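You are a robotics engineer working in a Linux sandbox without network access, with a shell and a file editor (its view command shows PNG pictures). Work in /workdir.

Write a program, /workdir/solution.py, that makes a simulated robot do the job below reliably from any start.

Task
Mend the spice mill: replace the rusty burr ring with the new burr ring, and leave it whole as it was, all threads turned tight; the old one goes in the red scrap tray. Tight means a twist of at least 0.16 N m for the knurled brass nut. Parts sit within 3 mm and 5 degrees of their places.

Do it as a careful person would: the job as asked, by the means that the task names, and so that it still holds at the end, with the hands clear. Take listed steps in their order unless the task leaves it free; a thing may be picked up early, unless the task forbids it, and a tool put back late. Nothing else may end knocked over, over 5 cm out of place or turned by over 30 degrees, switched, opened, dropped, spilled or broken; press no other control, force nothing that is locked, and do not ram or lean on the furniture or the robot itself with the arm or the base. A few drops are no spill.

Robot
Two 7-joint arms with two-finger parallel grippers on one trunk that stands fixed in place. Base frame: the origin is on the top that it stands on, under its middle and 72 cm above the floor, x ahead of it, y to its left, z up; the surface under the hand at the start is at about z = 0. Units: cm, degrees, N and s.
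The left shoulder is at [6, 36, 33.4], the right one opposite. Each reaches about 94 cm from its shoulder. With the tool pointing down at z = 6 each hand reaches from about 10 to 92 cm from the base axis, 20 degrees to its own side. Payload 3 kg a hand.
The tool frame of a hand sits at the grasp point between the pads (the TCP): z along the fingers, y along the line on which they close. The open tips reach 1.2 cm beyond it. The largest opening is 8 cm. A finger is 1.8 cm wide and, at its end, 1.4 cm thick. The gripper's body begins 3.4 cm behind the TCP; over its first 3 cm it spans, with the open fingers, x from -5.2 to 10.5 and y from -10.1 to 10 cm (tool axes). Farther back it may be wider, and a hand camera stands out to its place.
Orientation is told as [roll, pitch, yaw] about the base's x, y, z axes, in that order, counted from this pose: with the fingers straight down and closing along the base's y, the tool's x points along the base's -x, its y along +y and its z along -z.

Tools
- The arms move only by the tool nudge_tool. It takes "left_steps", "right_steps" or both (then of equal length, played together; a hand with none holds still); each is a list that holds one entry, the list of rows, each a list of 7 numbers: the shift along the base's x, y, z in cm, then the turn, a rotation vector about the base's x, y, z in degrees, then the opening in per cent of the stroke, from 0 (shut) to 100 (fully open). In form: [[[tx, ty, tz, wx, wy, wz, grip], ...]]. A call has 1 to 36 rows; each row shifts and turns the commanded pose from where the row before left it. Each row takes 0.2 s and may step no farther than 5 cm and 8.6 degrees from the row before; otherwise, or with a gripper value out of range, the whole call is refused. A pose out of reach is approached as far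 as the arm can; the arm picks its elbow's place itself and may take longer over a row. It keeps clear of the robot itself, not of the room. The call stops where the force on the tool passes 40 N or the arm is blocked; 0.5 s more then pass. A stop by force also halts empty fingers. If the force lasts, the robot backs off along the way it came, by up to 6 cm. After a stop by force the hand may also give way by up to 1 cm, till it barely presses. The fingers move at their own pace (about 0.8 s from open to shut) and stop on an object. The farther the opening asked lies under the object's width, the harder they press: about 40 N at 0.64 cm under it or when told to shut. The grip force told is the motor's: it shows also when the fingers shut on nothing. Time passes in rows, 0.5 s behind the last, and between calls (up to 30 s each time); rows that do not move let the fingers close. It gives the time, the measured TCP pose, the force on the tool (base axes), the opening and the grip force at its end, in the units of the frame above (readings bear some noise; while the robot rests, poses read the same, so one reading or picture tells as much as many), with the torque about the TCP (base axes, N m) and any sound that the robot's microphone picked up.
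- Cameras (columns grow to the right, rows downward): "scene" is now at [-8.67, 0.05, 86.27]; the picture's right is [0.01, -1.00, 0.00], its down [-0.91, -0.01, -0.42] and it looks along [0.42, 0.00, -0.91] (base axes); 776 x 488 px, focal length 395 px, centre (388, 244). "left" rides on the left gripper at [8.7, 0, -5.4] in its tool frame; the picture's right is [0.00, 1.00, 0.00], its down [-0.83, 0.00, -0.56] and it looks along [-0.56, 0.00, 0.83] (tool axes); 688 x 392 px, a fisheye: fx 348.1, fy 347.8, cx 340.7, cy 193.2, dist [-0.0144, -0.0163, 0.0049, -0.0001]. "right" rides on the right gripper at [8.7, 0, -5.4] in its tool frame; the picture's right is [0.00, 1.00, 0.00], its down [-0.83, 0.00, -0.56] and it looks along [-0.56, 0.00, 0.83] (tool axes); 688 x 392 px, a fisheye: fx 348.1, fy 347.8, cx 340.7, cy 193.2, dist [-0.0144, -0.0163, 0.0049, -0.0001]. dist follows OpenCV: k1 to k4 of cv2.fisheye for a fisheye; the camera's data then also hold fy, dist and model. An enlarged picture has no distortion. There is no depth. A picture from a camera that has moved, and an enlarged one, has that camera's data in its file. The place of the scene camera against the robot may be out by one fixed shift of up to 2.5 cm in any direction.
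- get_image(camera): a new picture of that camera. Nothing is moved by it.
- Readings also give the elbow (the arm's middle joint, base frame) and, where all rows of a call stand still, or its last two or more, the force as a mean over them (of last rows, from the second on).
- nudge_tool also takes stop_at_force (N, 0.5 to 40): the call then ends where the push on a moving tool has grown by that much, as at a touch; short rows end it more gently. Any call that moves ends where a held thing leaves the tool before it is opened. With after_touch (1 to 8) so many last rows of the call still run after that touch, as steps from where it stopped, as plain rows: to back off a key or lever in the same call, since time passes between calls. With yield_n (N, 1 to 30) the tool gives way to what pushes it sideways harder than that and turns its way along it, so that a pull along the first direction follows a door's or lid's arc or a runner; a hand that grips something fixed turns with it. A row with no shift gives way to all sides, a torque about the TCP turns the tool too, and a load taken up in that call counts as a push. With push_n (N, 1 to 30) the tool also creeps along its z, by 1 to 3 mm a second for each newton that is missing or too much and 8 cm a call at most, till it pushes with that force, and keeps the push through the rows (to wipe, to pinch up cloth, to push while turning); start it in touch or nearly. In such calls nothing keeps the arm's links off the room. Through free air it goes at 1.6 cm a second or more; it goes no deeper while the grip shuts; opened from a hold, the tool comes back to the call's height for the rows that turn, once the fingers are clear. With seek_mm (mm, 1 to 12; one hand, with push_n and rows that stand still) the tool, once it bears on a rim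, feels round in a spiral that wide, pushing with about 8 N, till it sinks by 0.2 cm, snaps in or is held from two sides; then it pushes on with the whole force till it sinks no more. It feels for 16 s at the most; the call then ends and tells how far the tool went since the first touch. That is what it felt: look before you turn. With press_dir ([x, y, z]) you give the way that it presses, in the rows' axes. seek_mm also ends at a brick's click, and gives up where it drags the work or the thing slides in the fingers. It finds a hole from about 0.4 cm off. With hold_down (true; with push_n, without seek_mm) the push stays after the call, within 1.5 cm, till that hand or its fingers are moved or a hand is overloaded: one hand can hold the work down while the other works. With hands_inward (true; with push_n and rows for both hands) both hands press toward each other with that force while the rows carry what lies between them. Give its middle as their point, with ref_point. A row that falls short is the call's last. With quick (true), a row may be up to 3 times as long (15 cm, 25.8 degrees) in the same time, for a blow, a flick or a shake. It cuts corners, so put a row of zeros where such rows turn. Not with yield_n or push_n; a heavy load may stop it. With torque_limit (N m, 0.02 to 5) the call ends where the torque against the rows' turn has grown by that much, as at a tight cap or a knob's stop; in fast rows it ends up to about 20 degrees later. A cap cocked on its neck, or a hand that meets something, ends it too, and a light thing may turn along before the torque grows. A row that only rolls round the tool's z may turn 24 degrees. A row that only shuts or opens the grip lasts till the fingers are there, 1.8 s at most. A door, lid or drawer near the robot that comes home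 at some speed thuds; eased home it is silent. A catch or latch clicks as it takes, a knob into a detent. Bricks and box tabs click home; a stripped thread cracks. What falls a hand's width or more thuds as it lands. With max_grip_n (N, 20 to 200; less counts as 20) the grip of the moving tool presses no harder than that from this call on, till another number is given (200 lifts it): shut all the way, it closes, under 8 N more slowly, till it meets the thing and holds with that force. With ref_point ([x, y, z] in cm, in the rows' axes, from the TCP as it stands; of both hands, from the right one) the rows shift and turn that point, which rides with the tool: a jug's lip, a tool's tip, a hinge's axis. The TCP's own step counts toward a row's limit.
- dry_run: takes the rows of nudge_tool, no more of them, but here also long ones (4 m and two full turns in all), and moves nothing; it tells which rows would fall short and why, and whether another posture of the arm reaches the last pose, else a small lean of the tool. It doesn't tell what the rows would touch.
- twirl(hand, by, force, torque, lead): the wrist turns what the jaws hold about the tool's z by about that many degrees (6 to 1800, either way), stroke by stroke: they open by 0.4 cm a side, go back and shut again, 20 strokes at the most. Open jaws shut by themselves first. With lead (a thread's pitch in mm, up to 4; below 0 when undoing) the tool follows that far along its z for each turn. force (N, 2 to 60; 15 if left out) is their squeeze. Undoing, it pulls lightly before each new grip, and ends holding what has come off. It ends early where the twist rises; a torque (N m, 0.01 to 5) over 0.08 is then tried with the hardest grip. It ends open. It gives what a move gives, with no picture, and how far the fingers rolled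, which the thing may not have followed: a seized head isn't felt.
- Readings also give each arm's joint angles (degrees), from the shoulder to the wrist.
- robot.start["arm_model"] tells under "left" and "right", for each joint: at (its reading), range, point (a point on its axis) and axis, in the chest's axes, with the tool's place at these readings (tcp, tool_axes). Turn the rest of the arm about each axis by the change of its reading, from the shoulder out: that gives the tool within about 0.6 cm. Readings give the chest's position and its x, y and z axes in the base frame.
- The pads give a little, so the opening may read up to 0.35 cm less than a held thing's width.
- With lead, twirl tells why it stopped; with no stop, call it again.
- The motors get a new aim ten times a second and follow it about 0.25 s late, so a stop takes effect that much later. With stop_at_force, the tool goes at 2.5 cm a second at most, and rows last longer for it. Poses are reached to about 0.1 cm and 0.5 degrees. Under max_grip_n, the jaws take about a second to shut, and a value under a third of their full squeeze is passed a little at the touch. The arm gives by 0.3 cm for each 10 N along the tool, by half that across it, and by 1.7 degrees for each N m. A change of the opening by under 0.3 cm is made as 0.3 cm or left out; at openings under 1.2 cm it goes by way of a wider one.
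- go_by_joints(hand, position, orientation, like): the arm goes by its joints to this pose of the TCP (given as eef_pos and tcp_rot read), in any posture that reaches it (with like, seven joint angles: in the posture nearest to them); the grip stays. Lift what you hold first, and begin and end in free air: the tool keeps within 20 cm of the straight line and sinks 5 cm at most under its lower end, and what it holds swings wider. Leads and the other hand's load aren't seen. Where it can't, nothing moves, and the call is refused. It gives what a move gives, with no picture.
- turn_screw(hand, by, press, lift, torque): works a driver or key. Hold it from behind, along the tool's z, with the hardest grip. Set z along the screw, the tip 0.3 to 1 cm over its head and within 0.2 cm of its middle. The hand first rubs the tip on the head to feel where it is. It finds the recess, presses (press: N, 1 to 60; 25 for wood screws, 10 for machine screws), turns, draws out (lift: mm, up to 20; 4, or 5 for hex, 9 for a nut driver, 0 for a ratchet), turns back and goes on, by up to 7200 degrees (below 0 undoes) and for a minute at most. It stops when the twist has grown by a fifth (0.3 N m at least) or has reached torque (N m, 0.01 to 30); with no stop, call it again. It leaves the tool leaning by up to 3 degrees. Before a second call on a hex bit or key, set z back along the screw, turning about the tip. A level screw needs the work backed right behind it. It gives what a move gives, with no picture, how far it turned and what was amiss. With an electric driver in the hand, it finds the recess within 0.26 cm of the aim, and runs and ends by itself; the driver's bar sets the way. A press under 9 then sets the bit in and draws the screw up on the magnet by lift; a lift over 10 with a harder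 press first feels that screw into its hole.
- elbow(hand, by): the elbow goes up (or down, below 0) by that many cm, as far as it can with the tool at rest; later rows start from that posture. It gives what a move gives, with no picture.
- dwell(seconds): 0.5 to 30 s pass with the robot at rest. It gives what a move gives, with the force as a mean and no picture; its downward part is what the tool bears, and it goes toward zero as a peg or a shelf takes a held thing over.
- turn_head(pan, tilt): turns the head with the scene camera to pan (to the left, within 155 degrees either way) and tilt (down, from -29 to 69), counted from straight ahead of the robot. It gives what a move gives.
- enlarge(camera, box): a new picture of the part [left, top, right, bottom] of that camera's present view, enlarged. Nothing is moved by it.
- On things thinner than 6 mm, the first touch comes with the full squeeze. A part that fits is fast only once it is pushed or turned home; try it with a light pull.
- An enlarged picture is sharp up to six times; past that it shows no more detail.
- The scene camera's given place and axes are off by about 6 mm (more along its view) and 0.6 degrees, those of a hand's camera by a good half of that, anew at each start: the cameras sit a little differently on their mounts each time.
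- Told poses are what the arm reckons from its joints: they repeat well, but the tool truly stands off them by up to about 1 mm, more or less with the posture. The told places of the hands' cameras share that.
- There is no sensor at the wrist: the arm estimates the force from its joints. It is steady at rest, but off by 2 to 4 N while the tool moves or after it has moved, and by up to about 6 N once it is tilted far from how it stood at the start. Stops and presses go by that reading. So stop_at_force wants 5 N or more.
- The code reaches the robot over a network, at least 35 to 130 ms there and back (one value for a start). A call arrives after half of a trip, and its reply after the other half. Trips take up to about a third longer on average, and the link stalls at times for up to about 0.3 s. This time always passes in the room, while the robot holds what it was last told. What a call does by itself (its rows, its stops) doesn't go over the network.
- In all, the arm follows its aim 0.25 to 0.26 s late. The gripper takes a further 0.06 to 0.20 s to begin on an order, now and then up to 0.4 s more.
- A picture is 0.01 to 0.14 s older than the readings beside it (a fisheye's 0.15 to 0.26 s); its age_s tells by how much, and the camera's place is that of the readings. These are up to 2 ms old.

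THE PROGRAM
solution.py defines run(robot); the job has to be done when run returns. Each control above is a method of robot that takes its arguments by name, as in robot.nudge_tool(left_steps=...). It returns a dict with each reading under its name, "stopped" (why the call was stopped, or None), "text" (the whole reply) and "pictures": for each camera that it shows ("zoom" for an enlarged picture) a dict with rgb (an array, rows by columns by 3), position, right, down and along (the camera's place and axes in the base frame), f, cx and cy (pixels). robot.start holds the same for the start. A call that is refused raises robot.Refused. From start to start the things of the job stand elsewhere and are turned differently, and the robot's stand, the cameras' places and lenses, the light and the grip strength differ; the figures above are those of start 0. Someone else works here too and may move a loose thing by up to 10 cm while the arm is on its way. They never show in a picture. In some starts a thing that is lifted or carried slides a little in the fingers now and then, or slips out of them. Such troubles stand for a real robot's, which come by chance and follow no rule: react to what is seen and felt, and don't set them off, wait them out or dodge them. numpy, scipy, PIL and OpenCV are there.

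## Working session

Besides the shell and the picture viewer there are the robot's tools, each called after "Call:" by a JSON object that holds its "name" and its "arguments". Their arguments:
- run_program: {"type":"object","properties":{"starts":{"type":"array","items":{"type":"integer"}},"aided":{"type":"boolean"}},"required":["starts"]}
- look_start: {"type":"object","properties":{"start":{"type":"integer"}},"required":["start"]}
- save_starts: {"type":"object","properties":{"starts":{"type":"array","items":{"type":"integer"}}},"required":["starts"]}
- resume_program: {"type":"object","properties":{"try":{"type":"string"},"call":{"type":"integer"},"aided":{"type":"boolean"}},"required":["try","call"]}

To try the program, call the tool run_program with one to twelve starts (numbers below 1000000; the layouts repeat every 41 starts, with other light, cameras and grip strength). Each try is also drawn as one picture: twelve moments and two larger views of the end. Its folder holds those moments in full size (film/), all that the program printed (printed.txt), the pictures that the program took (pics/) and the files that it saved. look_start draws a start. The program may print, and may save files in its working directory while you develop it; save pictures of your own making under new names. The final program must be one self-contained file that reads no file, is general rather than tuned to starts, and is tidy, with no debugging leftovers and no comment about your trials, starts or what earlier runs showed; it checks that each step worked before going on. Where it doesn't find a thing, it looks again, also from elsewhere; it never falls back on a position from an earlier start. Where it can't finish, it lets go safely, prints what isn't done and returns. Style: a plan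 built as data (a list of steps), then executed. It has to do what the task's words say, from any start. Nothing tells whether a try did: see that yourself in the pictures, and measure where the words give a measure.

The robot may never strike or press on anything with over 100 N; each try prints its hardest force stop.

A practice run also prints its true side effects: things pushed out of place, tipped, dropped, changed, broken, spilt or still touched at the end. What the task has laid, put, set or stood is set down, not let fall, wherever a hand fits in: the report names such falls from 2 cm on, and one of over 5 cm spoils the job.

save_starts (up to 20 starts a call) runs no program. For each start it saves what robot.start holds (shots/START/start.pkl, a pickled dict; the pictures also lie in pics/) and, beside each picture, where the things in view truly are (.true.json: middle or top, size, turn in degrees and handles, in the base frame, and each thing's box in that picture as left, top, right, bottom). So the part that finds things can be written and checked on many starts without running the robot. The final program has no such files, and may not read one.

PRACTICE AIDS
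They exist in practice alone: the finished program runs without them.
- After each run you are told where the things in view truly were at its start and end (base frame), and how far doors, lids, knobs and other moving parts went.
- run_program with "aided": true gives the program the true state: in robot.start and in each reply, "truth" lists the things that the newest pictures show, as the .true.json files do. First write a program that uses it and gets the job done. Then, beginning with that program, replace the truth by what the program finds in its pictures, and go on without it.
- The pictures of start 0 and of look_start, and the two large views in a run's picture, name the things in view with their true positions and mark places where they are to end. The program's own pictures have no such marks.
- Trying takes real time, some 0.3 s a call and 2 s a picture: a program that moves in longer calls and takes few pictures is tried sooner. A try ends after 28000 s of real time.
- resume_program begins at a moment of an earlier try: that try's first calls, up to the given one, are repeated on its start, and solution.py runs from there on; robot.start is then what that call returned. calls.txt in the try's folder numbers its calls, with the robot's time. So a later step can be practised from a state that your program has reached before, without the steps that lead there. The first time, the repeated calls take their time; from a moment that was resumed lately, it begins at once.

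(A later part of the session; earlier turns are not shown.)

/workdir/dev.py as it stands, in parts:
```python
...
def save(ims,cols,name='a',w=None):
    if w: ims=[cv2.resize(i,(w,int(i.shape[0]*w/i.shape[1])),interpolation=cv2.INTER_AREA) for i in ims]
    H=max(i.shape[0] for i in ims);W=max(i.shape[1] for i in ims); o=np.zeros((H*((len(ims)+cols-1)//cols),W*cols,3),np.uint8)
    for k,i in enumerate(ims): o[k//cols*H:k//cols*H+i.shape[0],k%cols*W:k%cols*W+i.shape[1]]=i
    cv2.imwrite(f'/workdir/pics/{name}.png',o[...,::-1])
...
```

```bash
cd /workdir && for d in 40 1019; do echo "== $d"; ls runs/043_start$d/pics | grep png | tr '\n' ' '; echo; tail -25 runs/043_start$d/calls.txt | cut -c1-220; done
```

```text
== 40
000_left.png 000_right.png 000_scene.png 004_left.png 009_right.png 011_left.png 014_right.png 016_scene.png 019_zoom.png 021_zoom.png 028_zoom.png 032_zoom.png 035_zoom.png 039_zoom.png 042_zoom.png 047_zoom.png 051_zoom.png 079_zoom.png 082_zoom.png 090_zoom.png 095_zoom.png 099_zoom.png 104_zoom.png 107_zoom.png 115_zoom.png 121_zoom.png 125_zoom.png 130_zoom.png 134_zoom.png 142_zoom.png 148_zoom.png 151_zoom.png 157_zoom.png 161_left.png 164_zoom.png 172_zoom.png 175_left.png 181_zoom.png 186_zoom.png 191_zoom.png 196_zoom.png 198_zoom.png 201_zoom.png 208_zoom.png 214_zoom.png 218_zoom.png 224_zoom.png 228_zoom.png 230_zoom.png 233_zoom.png 239_zoom.png 246_zoom.png 250_zoom.png 255_zoom.png 258_zoom.png 260_zoom.png 264_zoom.png 270_zoom.png 275_zoom.png 279_zoom.png 285_left.png 291_zoom.png 295_zoom.png 300_zoom.png 303_zoom.png 305_zoom.png 309_zoom.png 
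274 604.0 s go_by_joints
275 605.1 s dwell
276 605.1 s enlarge
277 606.2 s dwell
278 606.3 s enlarge
279 610.4 s nudge_tool
280 611.4 s dwell
281 611.5 s enlarge
282 612.5 s nudge_tool
283 614.5 s nudge_tool
284 615.4 s nudge_tool
285 616.1 s nudge_tool
286 616.9 s nudge_tool
287 680.7 s twirl
288 681.9 s nudge_tool
289 682.7 s nudge_tool
290 745.1 s twirl
291 746.4 s nudge_tool
292 747.1 s nudge_tool
293 773.0 s twirl
294 774.0 s nudge_tool
295 775.9 s nudge_tool
296 779.1 s go_by_joints
297 781.7 s go_by_joints
298 783.2 s go_by_joints
== 1019
000_left.png 000_right.png 000_scene.png 006_left.png 012_right.png 014_left.png 016_right.png 018_scene.png 021_zoom.png 023_zoom.png 026_zoom.png 034_zoom.png 037_zoom.png 041_zoom.png 045_zoom.png 048_zoom.png 053_zoom.png 057_zoom.png 091_zoom.png 094_zoom.png 102_zoom.png 108_zoom.png 112_zoom.png 117_zoom.png 120_zoom.png 128_zoom.png 133_zoom.png 136_zoom.png 142_zoom.png 146_zoom.png 154_zoom.png 159_zoom.png 162_zoom.png 168_zoom.png 174_zoom.png 181_zoom.png 195_zoom.png 199_zoom.png 204_zoom.png 211_right.png 214_zoom.png 221_zoom.png 224_right.png 236_zoom.png 240_zoom.png 246_zoom.png 249_zoom.png 251_zoom.png 254_zoom.png 260_zoom.png 266_zoom.png 271_zoom.png 276_zoom.png 280_zoom.png 282_zoom.png 285_zoom.png 291_zoom.png 297_zoom.png 301_zoom.png 306_zoom.png 310_zoom.png 312_zoom.png 315_zoom.png 322_zoom.png 328_zoom.png 332_zoom.png 337_zoom.png 342_zoom.png 344_zoom.png 348_zoom.png 
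312 721.4 s enlarge
313 722.5 s dwell
314 722.6 s enlarge
315 726.8 s nudge_tool
316 727.8 s dwell
317 727.9 s enlarge
318 729.0 s nudge_tool
319 730.8 s nudge_tool
320 734.7 s nudge_tool
321 735.7 s nudge_tool
322 736.5 s nudge_tool
323 737.3 s nudge_tool
324 798.3 s twirl
325 799.6 s nudge_tool
326 800.4 s nudge_tool
327 861.7 s twirl
328 863.0 s nudge_tool
329 863.8 s nudge_tool
330 909.2 s twirl
331 910.5 s nudge_tool
332 912.5 s nudge_tool
333 914.7 s go_by_joints
334 916.3 s go_by_joints
335 918.0 s go_by_joints
336 919.6 s go_by_joints
```

```bash
cd /workdir && sed -n 1380,1876p solution.py
```

```text
        pose = self.perch(part) if over_mill and len(false_leads) < 2 else None
        part.on_mill = bool(pose)
        if not pose:
            taken = [(BLOT, Pose(lead.apply(part.shape.ball()[0]))) for lead in false_leads]
            part.trail = [last]     # should the hunt fail, all leads get another chance
            seen = self.hunt(part.name, last, lambda view, aim: self.identify(view, part, aim, 15, taken))
            pose, part.trail = self.resting(part, seen), [last, *false_leads]
        part.pose, part.astray = pose, False

    def sight(self, hand, part):
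        """Measures a part that rests under the hand, off the mill."""
        believed, (middle, radius) = part.pose, part.shape.ball()
        view = hand.wide_view(believed.apply(middle), radius + 2.5)
        if part.trail or believed.lean > 1:
            quality, seen = self.identify(view, part, believed.apply(middle), 2 + radius)
        else:
            quality, seen = locate(view, part.shape, believed, 3, part.period / 2, self.things(part.name, "tray"))
        if quality < SURE:
            part.go_astray(believed)
            raise Setback(f"the {part.name} is not where it was")
        part.pose, part.trail = self.resting(part, seen), []
        if not part.tipped:
            part.pose.axes = spin(believed.yaw + (wrap(seen.yaw - believed.yaw, part.period) if part.period else 0))

    def sight_mill(self, hand, yaw_span=0):
        """The pose of the mill under the hand; if it is gone from there, it is looked for and the step begun anew."""
        shape = self.mill_shape()
        quality, seen = locate(hand.close_up(self.mill.apply(UP * 8), 10), shape, self.mill, 3, yaw_span)
        if quality < (FAINT if quality and apart(seen, self.mill) < 0.35 else SURE):
            self.worker = None
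            self.mill = self.standing(self.hunt(
                "mill", self.mill, lambda view, aim: locate(view, shape, Pose(aim, self.mill.axes), 13), SURE))
            raise Setback("the mill is not where it was")
        return self.standing(seen)

    def sight_tray(self):
        self.tray = self.hunt("tray", self.tray, lambda view, _: spot_tray(Overhead(view), self.tray), 0.25)

    def check_mill(self, hand):
        """Makes sure that the mill still stands as it was measured; its crank tells best how it is turned."""
        seen = self.sight_mill(hand, 180 * self.parts["crank"].fitted * (not hand.load))
        if apart(seen, self.mill) > 0.35 or twist(seen, self.mill) > 6:
            self.mill, self.worker = seen, None
            raise Setback("the mill has been moved")

    def check_hold(self, hand):
        """Measures how the load sits in the fingers, from close by if it is held near its axis."""
        part, quality, seen = hand.load, 0.0, None
        middle, radius = part.shape.ball()
        frames = [(hand.pose.place, hand.width / 2 + 1.3)] * bool(apart(hand.hold.inverse(), ORIGIN) < 4)
        for frame in [*frames, (hand.held.apply(middle), radius + 2)]:
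            if quality < SURE:
                view = hand.close_up(*frame)
                hand.check_load()
                sighting = locate_held(view, part.shape, hand.held, 8 * bool(part.period))
                quality, seen = best_of([(quality, seen), sighting])
        if quality > FAINT:
            hand.hold = hand.pose.inverse() @ seen
        if hand.grip:
            slide = hand.hold @ hand.grip
            if quality < SURE or np.linalg.norm(slide.place) > 0.6 or slide.lean > part.sag:
                hand.grip = None
                raise Setback(f"the {part.name} has slid in the fingers")

    def gauge(self, hand):
        """Fits the mill and the hand camera's mount to pictures from all round."""
        shape = self.mill_shape()
        self.approach(hand, [self.mill @ Pose(UP * 15, tool_axes(yaw)) for yaw in range(0, 360, 15)], "mill")
        self.mill = self.sight_mill(hand, 180 if self.parts["crank"].fitted else 60)
        place, posture, room = hand.pose.place, hand.joints, self.fixtures(hand) + self.things("mill")

        def rolled(roll):
            joints = np.r_[posture[:6], roll]
            return joints, Pose(place, tool_axes(hand.arm.tool(joints).yaw))

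        def limit(way):
            roll, middle = posture[6], (hand.arm.low[6] + hand.arm.high[6]) / 2
            while (abs(roll + way - middle) < max(125, abs(roll - middle))
                   and clearance(room, rolled(roll + way)[1].apply(hand.bulk())) > 2.5):
                roll += way
            return roll

        views = []
        for roll in np.linspace(*sorted(map(limit, (-10, 10)), key=lambda roll: abs(roll - posture[6])), 4):
            hand.swing(*rolled(roll))
            views.append(hand.close_up(self.mill.apply(UP * 11), 8))
        sightings = [locate(view, shape, self.mill, 1.2)[1] or self.mill for view in views]
        self.mill = self.standing(Pose(np.mean([pose.place for pose in sightings], 0), self.mill.axes))
        for reach in (0.4, 0.1):
            self.mill, mount = fit(views, shape, self.mill, (1, 1, 0, 0, 0, 3), (), (0.2,) * 3 + (0.4,) * 3, reach)
        if min(match(view, shape, self.mill) for view in views) < SURE:
            raise Setback("the mill does not look as it should")
        hand.mount = mount

    # ---- handling

    def pick(self, hand, part, choices, onward=0):
        """Takes a part by the handiest of these grips and lifts it."""
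        hand.jaws(choices[0].width + PLAY)
        for _ in range(3):
            believed = self.where(part)
            try:
                grip = choices[self.approach(hand, [believed @ grip for grip in choices], part.site, onward)]
            except OutOfReach:
                if part.trail or part.tipped:   # it may have been seen wrongly
                    self.doubt(part)
                raise
            if part.on_mill:
                self.check_mill(hand)
            else:
                self.sight(hand, part)
            pose = self.where(part)
            if abs(pose.lean - believed.lean) > 25:
                raise Setback(f"the {part.name} lies otherwise than it seemed")
            if apart(pose @ grip, believed @ grip) < 1 and twist(pose, believed) < 6:
                break
        else:
            raise Setback(f"the {part.name} does not keep its place")
        try:
            self.close_on(hand, part, grip)
        except Setback:
            hand.barred.append(hand.landing)
            raise
        askew = part.on_mill and not part.fitted
        if part.thread and part.on_mill:
            self.unscrew(hand, part)
        part.on_mill, part.fitted, part.trail = False, False, []
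        hand.load, hand.grip, hand.hold, hand.width = part, None if askew else grip, grip.inverse(), grip.width
        hand.rise()
        self.check_hold(hand)

    def fetch(self, part):
        """Takes a part from the table with the hand that suits, so as to stand it upright somewhere else."""
        choices, onward = part.righting_grips(part.pose) if part.tipped else (part.handles, 0)
        self.pick(self.handiest(part, choices, onward)[1], part, choices, onward)

    def close_on(self, hand, part, grip):
        """Comes down on a part, has a last look at it and shuts the jaws."""
        pose, others = self.where(part), [(MILL, self.mill)]
        if hand.blocked((pose @ grip).raised(0.8)):
            raise Setback(f"something is in the way to the {part.name}")
        view = hand.close_up(pose.apply(grip.place), grip.width / 2 + 1.3)
        seen, _ = fit([view], part.shape, pose, (0.3, 0.3, 0.1, 0, 0, 3 * bool(part.period)), others, reach=0.3)
        if match(view, part.shape, seen, others) < FAINT:
            self.doubt(part)
            raise Setback(f"the {part.name} is not between the fingers")
        if not part.fitted:
            pose = seen.raised(pose.place[2] - seen.place[2])
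        elif part.shape is RING:
            # The ring's lugs lie in the slots that the next ring has to find.
            self.mill = Pose(self.mill.place, spin(self.mill.yaw + seen.yaw - pose.yaw))
        hand.feel(pose @ grip, 0.25)
        hand.jaws(0)
        if not -0.3 < hand.gap - grip.width < 0.9:
            self.doubt(part)
            raise Setback(f"the jaws have not closed on the {part.name}")

    def doubt(self, part):
        """Has a part looked for, or the mill measured, anew."""
        if part.fitted:
            self.worker = None
        else:
            part.go_astray(self.where(part))
            part.on_mill = False

    def twirl(self, hand, nut, by, **limit):
        """Turns the nut and follows its height; returns why that stopped and the turns made."""
        # The fingertips stay well above the crank, which they would drag round.
        hand.jaws(nut.waist.width + PLAY)
        hand.feel(Pose(self.mill.place + UP * (nut.pose.place[2] + 1.6), tool_axes(hand.pose.yaw)))
        stopped = hand.do("twirl", hand=hand.name, by=by, force=20, lead=np.sign(by) * 10 * PITCH, **limit)
        turns = max(abs(self.link.readings["fingers rolled"]) / 360, 0.3)
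        height = nut.pose.place[2] - np.sign(by) * turns * PITCH
        nut.pose = Pose(UP * np.clip(height, nut.level, nut.level + nut.thread))
        return stopped, turns

    def unscrew(self, hand, nut):
        """Turns the nut off, gently near the thread's end where it may jam, till a light pull lifts it."""
        while nut.fitted:
            left = THREAD_TURNS - (nut.pose.place[2] - nut.level) / PITCH
            stopped, turns = self.twirl(hand, nut, -360 * min(3, left))
            nut.fitted = left - turns > 0.5 and "come off" not in stopped
        for _ in range(3 * THREAD_TURNS):
            hand.jaws(0)
            if not hand.feel(hand.pose.raised(1.5), 0.15):
                return
            self.twirl(hand, nut, -240, torque=0.08)
        raise Setback("the nut does not come off")

    def set_down(self, hand, target):
        """Lowers the load on to the target, lets go, rises and sees that it stands there."""
        part, goal, leeway = hand.load, target @ hand.hold.inverse(), 0.7 if hand.grip else 1.5
        if hand.blocked(goal.raised(leeway + 0.3)):
            raise Setback(f"something is in the way of the {part.name}")
        room_below = goal.place[2] - self.standing(target).place[2] - least_height(goal.axes)
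        hand.feel(goal.raised(-min(leeway / 2, room_below)), 0.2)
        if hand.held.place[2] - target.place[2] > leeway:
            raise Setback(f"the {part.name} does not come to rest where it should")
        hand.release()
        part.pose = target
        hand.rise()
        self.sight(hand, part)

    def spots(self, hands):
        """Bare places on the table that suit these hands, the most promising first."""
        roomy = share(self.bare, annulus(1, 7)) > 0.95
        places = MAP[::6, ::6][roomy[::6, ::6]]
        costs = np.linalg.norm(places - self.mill.place, axis=1) / 12 + np.maximum(12 - places[:, 0], 0) / 3
        for hand in hands:
            reach = np.linalg.norm(places - hand.arm.base[1].place, axis=1)
            costs += (np.maximum(np.abs(reach - 52) - 12, 0) / 6) ** 2
        for shape, pose in [*self.things(), *self.walls]:
            costs += crowding(shape.distance(pose.local(places + UP)), 20 if shape is RING else 15, 6)
        costs += crowding(clearance(self.body, places[:, None] + UP), 24, 8)
        while np.isfinite(costs).any():
            place = places[np.argmin(costs)]
            costs[np.linalg.norm(places - place, axis=1) < 7] = np.inf
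            yield place

    def park(self, hand, taker=None, choices=(), onward=0):
        """Sets the load down on the table, where the taker can have it by one of these grips."""
        part, stance, best = hand.load, hand.stance(), (np.inf, None, None)
        rests = stance if stance.lean > 45 else Pose.upright(*stance.place[:2], 0, stance.yaw)
        if rests.lean > 45:
            taker, (choices, onward) = hand, part.righting_grips(rests)
        for tried, place in zip(range(40), self.spots({hand, taker or hand})):
            spots, further = [Pose(place, spin(yaw)) for yaw in range(0, 360, 30)], 0
            goals = [spot @ stance @ hand.hold.inverse() for spot in spots]
            if self.landings(hand, goals, "table")[0].min() < best[0] - 1:
                if taker:
                    further = self.grip_costs(taker, [spot @ rests for spot in spots], choices, "table")
                    further = (further + onward - np.min(onward)).min(1)
                cost = self.best_way(hand, goals, "table", further)[0]
                best = min(best, (cost, spots, further), key=lambda option: option[0])
            if best[0] < 2 + 0.25 * tried:
                break
        _, spots, further = best
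        if not spots:
            raise OutOfReach(f"there is no place for the {part.name}")
        self.bare = self.bare & (np.linalg.norm(MAP - spots[0].place, axis=-1) > 1.5)
        spot = spots[self.approach(hand, [spot @ stance @ hand.hold.inverse() for spot in spots], "table", further)]
        self.check_hold(hand)
        self.set_down(hand, spot @ hand.stance())

    def handiest(self, part, choices, onward=0):
        """The least cost of taking a part by one of these grips, and the hand that has it."""
        return min((((self.pick_costs(hand, part, choices) + onward).min(), hand) for hand in self.hands),
                   key=lambda option: option[0])

    def bring(self, hand, part, choices, onward):
        """Gets a part into this hand by one of these grips; if it has tipped or stands badly, by way of the table."""
        if np.isinf(onward).all():
            raise OutOfReach(f"the {hand.name} hand cannot take the {part.name} where it belongs")

        def stands_well():
            cost = (self.pick_costs(hand, part, choices) + onward - onward.min()).min()
            return cost <= AWKWARD or cost <= self.handiest(part, part.handles)[0] + AWKWARD / 2

        well_placed = part.on_mill
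        for _ in range(8):
            holder = self.holder(part)
            if holder is hand and any(grip is hand.grip for grip in choices):
                return
            if holder:
                self.park(holder, hand, choices, onward)
                well_placed = True
            elif part.tipped or not (well_placed or stands_well()):
                self.fetch(part)
            else:
                self.pick(hand, part, choices, onward)
        raise Setback(f"the {part.name} will not stand upright")

    def insert(self, hand, seat):
        """Lowers the load into its seat, feeling for the fit."""
        part = hand.load
        if hand.blocked((seat @ hand.hold.inverse()).raised(part.entry + 1.2)):
            raise self.misfit(hand, "does not pass the shaft")
        self.check_hold(hand)
        home = seat.place[2] + part.thread
        for yaw in (0, 2.5, -2.5, 5, -5) if part.period else (0, 0):
            goal = seat @ Pose.upright(0, 0, 0, yaw) @ hand.hold.inverse()
            hand.feel(goal.raised(part.entry + 0.3))
            if not hand.feel(goal.raised(-0.9), 0.2):
                raise self.misfit(hand, "meets no seat")
            if hand.held.place[2] - home < 0.2:
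                return
            felt = hand.rows(np.zeros(6), 3, push_n=8, seek_mm=3, press_dir=-UP)
            if "sank" in felt and hand.held.place[2] - home < 0.35:
                return
        raise self.misfit(hand, "does not go home")

    def misfit(self, hand, how):
        """A setback after which the load is taken afresh and the mill measured anew."""
        hand.grip = self.worker = None
        return Setback(f"the {hand.load.name} {how}")

    def tighten(self, hand, nut):
        """Turns the nut, which sits on the start of its thread, down till it is tight."""
        turns = 0
        while turns < 2 * THREAD_TURNS:
            stopped, made = self.twirl(hand, nut, 1080, torque=TIGHT)
            turns += made
            if "torque asked for" in stopped:
                if turns < THREAD_TURNS:
                    self.twirl(hand, nut, -360 * min(turns, 3))
                    raise Setback("the nut binds before it is down")
                hand.jaws(hand.width + PLAY)
                return
        raise Setback("the nut does not draw tight")

    # ---- the steps

    def raise_hands(self):
        """Takes the hands up, and finds where their cameras sit."""
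        for hand in self.hands:
            hand.jaws(STROKE)
            hand.swing(hand.home)
            hand.mount = mount_from_fingers(hand.picture())

    def survey(self):
        sights = [(camera, Overhead(camera.picture())) for camera in self.cameras_aloft()]
        overheads, ring = [overhead for _, overhead in sights], self.parts["new ring"]
        self.bare = self.bare | bare_table(overheads)
        if not self.bare.any():
            self.look_elsewhere("table")
        sides = table_sides(self.bare)
        self.walls = [(WALL, Pose(way * (reach + 8 * (abs(way @ sides[0][0]) < 0.5)),
                                  spin(heading(way)))) for way, reach in sides[1:]]
        inside = np.all([MAP @ way < reach + 1 for way, reach in sides], 0)
        self.leaflet = self.leaflet or spot_leaflet(overheads, self.bare, inside)
        score, tray = best_of(map(spot_tray, overheads))
        self.tray = self.tray or (tray if score > 0.3 else None)
        self.mill = self.mill or self.confirm(
            self.mill_shape(), [(camera, peak(spot_mill(overhead, self.bare))) for camera, overhead in sights], 180)
        ring.pose = ring.pose or self.confirm(
            RING, [(camera, peak(spot_ring(overhead, inside))) for camera, overhead in sights], 90)
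        found = {"mill": self.mill, ring.name: ring.pose, "tray": self.tray,
                 "leaflet": self.leaflet or self.outlook > 1}
        for name in found:
            if not found[name]:
                self.look_elsewhere(name)
        for hand in self.hands:
            # An idle arm that faces the mill leaves the most room round it.
            hand.home[0] = hand.arm.bearing(self.mill.place)

    def mill_hand(self):
        """The hand that works on the mill; it is chosen, and the mill measured, if that is still to do."""
        def efforts():
            return {hand: sum(min(self.seat_costs(hand, part).min(), 50) for part in list(self.parts.values())[1:])
                    for hand in self.hands}

        if self.worker:
            return self.worker
        self.let_go()
        costs = efforts()
        while not self.worker:
            hand = min(costs, key=costs.get)
            self.gauge(hand)
            costs = efforts()
            if costs[hand] < min(costs.values()) + AWKWARD:
                self.worker = hand
        return self.worker

    def take_off(self, name):
        """Stands a part of the mill on a free place of the table, also if it has dropped on the way."""
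        part = self.parts[name]
        if part.on_mill:
            self.pick(self.mill_hand(), part, part.grips)
        elif not self.holder(part) and (part.trail or part.tipped or self.in_tray(part.pose)):
            self.fetch(part)
        self.let_go()

    def over_tray(self, hand):
        """Takes the load above the tray and returns its place there."""
        places = self.tray_places()
        return places[self.approach(hand, [place @ hand.hold.inverse() for place in places], "tray")]

    def scrap(self, name):
        part = self.parts[name]
        if part.on_mill:
            self.pick(self.mill_hand(), part, part.grips)
        hand = self.holder(part)
        if not hand and self.in_tray(part.pose):
            return
        if not hand or self.tray_costs(hand, [hand.hold.inverse()])[0] > AWKWARD:
            costs = {hand: self.tray_costs(hand, part.handles) for hand in self.hands}
            hand = min(costs, key=lambda hand: costs[hand].min())
            self.bring(hand, part, part.handles, costs[hand])
        self.over_tray(hand)
        self.sight_tray()
        place = self.over_tray(hand)
        self.check_hold(hand)
        self.set_down(hand, place)
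        self.sight_tray()
        if not self.in_tray(part.pose):
            raise Setback(f"the {name} is not in the tray")

    def put_on(self, name):
        part = self.parts[name]
        if part.fitted:
            return
        hand, seats = self.mill_hand(), part.seats()
        self.bring(hand, part, part.grips, self.seat_costs(hand, part))
        seat = seats[self.approach(hand, [self.mill @ seat @ hand.hold.inverse() for seat in seats], "mill")]
        self.check_hold(hand)
        self.check_mill(hand)
        self.insert(hand, self.mill @ seat)
        hand.release()
        part.pose, part.on_mill = seat.raised(part.thread), True
        if part.thread:
            self.tighten(hand, part)
        else:
            self.check_seat(hand, part)
        part.pose, part.fitted = seat, True
        hand.rise()

    def check_seat(self, hand, part):
        """Rises from a part that has been let go, and makes sure that it sits in the mill."""
        hand.rise()
        pose, (middle, radius) = self.where(part), part.shape.ball()
        view = hand.close_up(pose.apply(middle), radius + 1.5)
        quality, seen = locate(view, part.shape, pose, 0.5, others=[(MILL, self.mill)], rise=0.5)
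        if quality < SURE or abs(seen.place[2] - pose.place[2]) > 0.6:
            self.doubt(part)
            raise Setback(f"the {part.name} does not sit in the mill")

    def withdraw(self):
        self.cameras_aloft()

    # ---- trouble

    def settle(self):
        """Clears up after a setback: empty hands open, all hands rise, and lost parts are looked for."""
        for hand in self.hands:
            if not hand.load and hand.opening == 0 and hand.gap > 0.5:
                hand.jaws(hand.gap + PLAY)
            hand.rise()
        for part in self.parts.values():
            if part.astray:
                self.recover(part)

    def let_go(self):
        """Sets down whatever the hands hold."""
        for hand in self.hands:
            if hand.load:
                self.park(hand)


PLAN = [
    ("raise the hands", Job.raise_hands),
    ("find the mill, the new ring and the tray", Job.survey),
    ("measure the mill", Job.mill_hand),
    ("unscrew the nut", Job.take_off, "nut"),
    ("take off the crank", Job.take_off, "crank"),
    ("take off the hopper", Job.take_off, "hopper"),
    ("put the rusty ring in the scrap tray", Job.scrap, "rusty ring"),
    ("put the new ring in the mill", Job.put_on, "new ring"),
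    ("put the hopper back", Job.put_on, "hopper"),
    ("put the crank back", Job.put_on, "crank"),
    ("screw the nut on tight", Job.put_on, "nut"),
    ("take the hands away", Job.withdraw),
]
RETREAT = [
    ("set down what is held", Job.let_go),
    ("take the hands away", Job.withdraw),
]


def attempt(job, title, action, *arguments):
    """Runs a step until it has worked, and tells whether it has."""
    for _ in range(ATTEMPTS):
        try:
            job.settle()
            action(job, *arguments)
            return True
        except Setback as setback:
            print(f"{title}: {setback}")
    return False


def give_up(job, steps):
    """Stops looking for lost parts, retreats and tells what is left undone."""
    for part in job.parts.values():
        if part.astray:
            part.astray, part.pose = False, None
    for step in RETREAT:
        attempt(job, *step)
    print("Not done:", "; ".join(title for title, *_ in steps))


def run(robot):
    job = Job(robot)
    for done, step in enumerate(PLAN):
        if not attempt(job, *step):
            give_up(job, PLAN[done:])
            return
    print("The mill is mended.")
```

```bash
cd /workdir && grep -n "^TIGHT\|^THREAD_TURNS\|^PITCH" solution.py; python3 - <<'E'
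from PIL import Image, ImageDraw
sets={'40':['186','191','196','198','201','208','214','218'],'1019':['236','240','246','249','251','254','260','266']}
W=380
im=Image.new('RGB',(W*4,W*4),'white')
k=0
for s,l in sets.items():
    for n in l:
        p=Image.open(f'runs/043_start{s}/pics/{n}_zoom.png').convert('RGB'); p.thumbnail((W,W))
        ImageDraw.Draw(p).text((4,4),f'{s}:{n}',fill=(255,0,0))
        im.paste(p,((k%4)*W,(k//4)*W)); k+=1
im.save('/tmp/seatcheck.png')
E
```

```text
1178:PITCH = 0.1         # of the nut's thread
1179:THREAD_TURNS = 5    # the nut takes more than these to come down on the crank
1180:TIGHT = 0.26        # N m; well above the 0.16 asked for, well below what strips the thread
```

View /tmp/seatcheck.png

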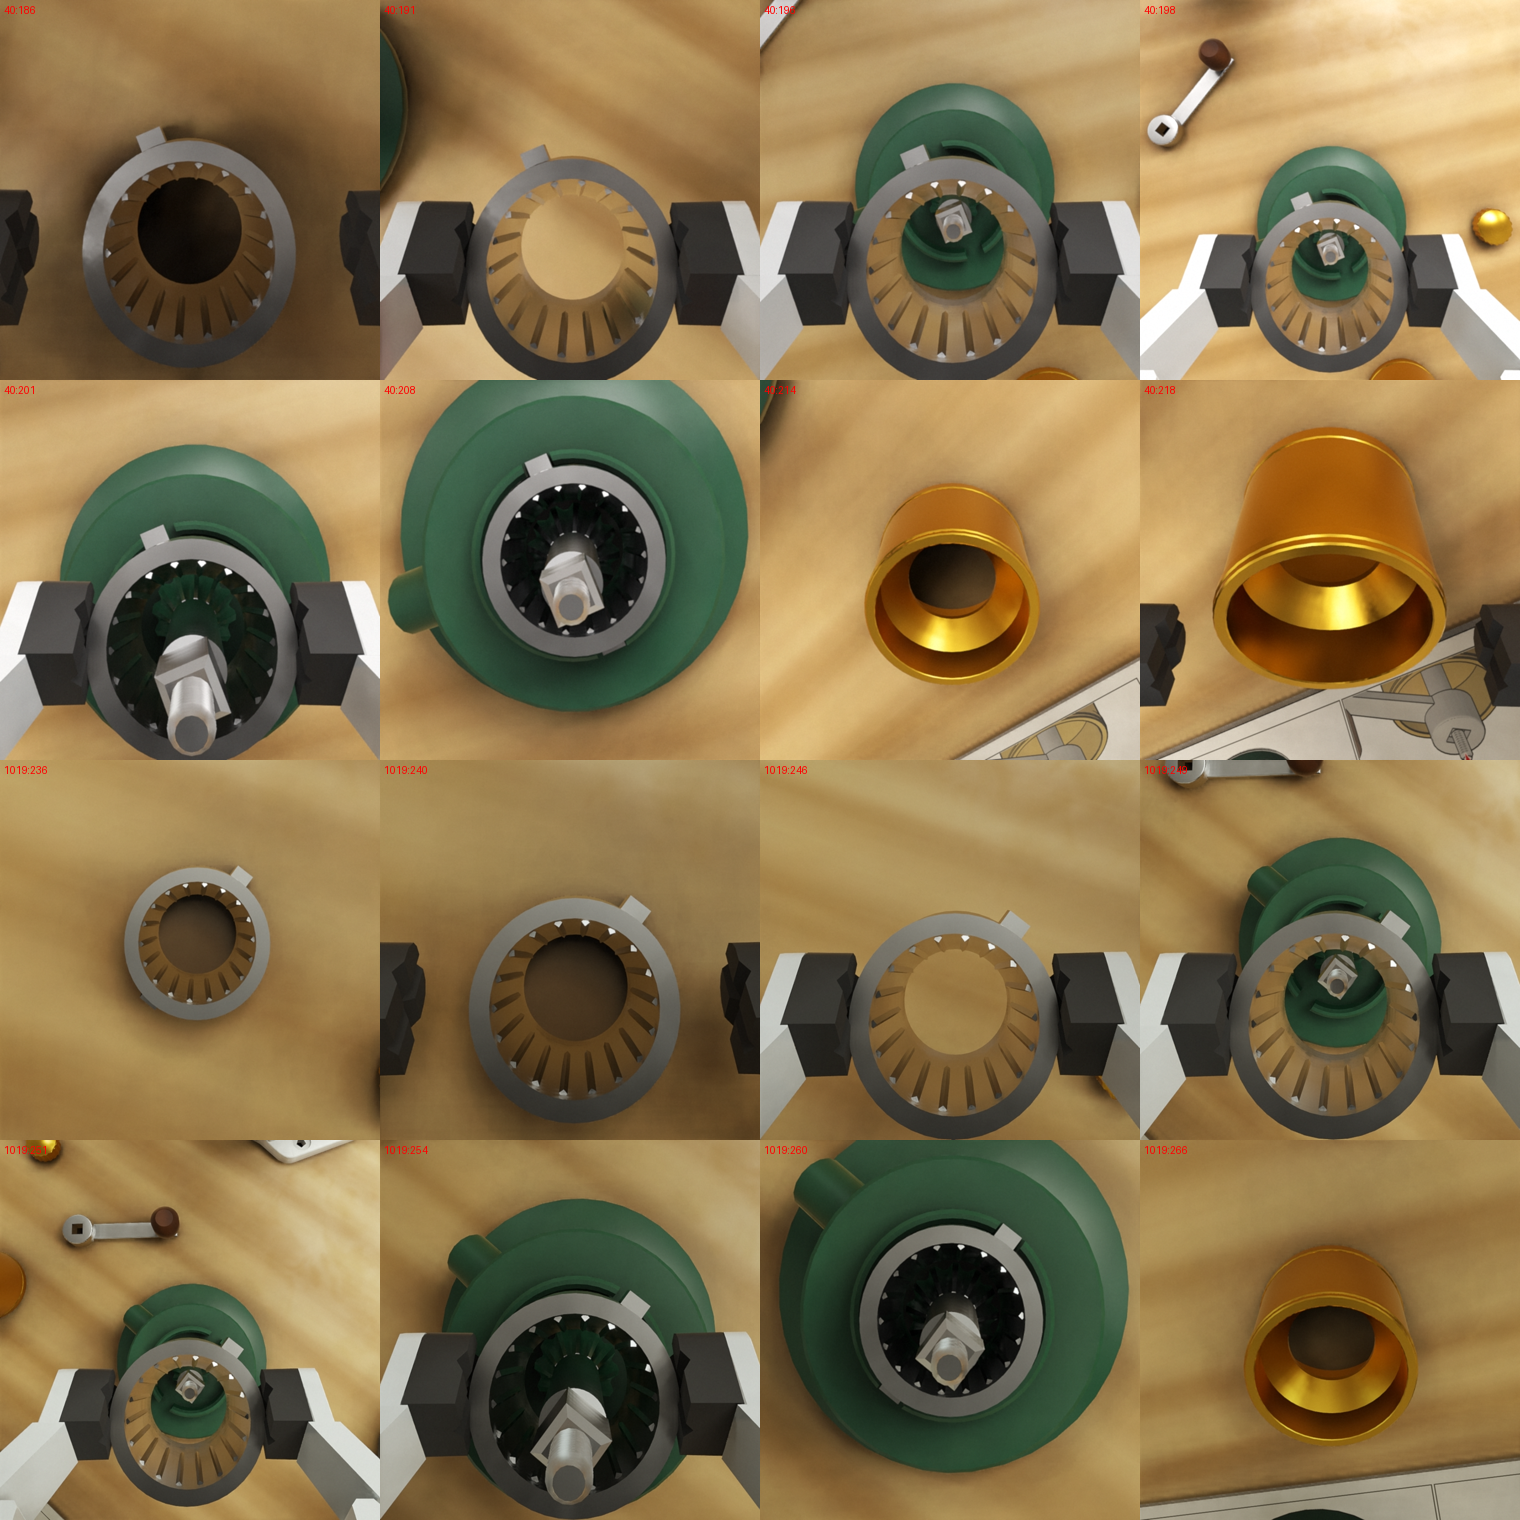

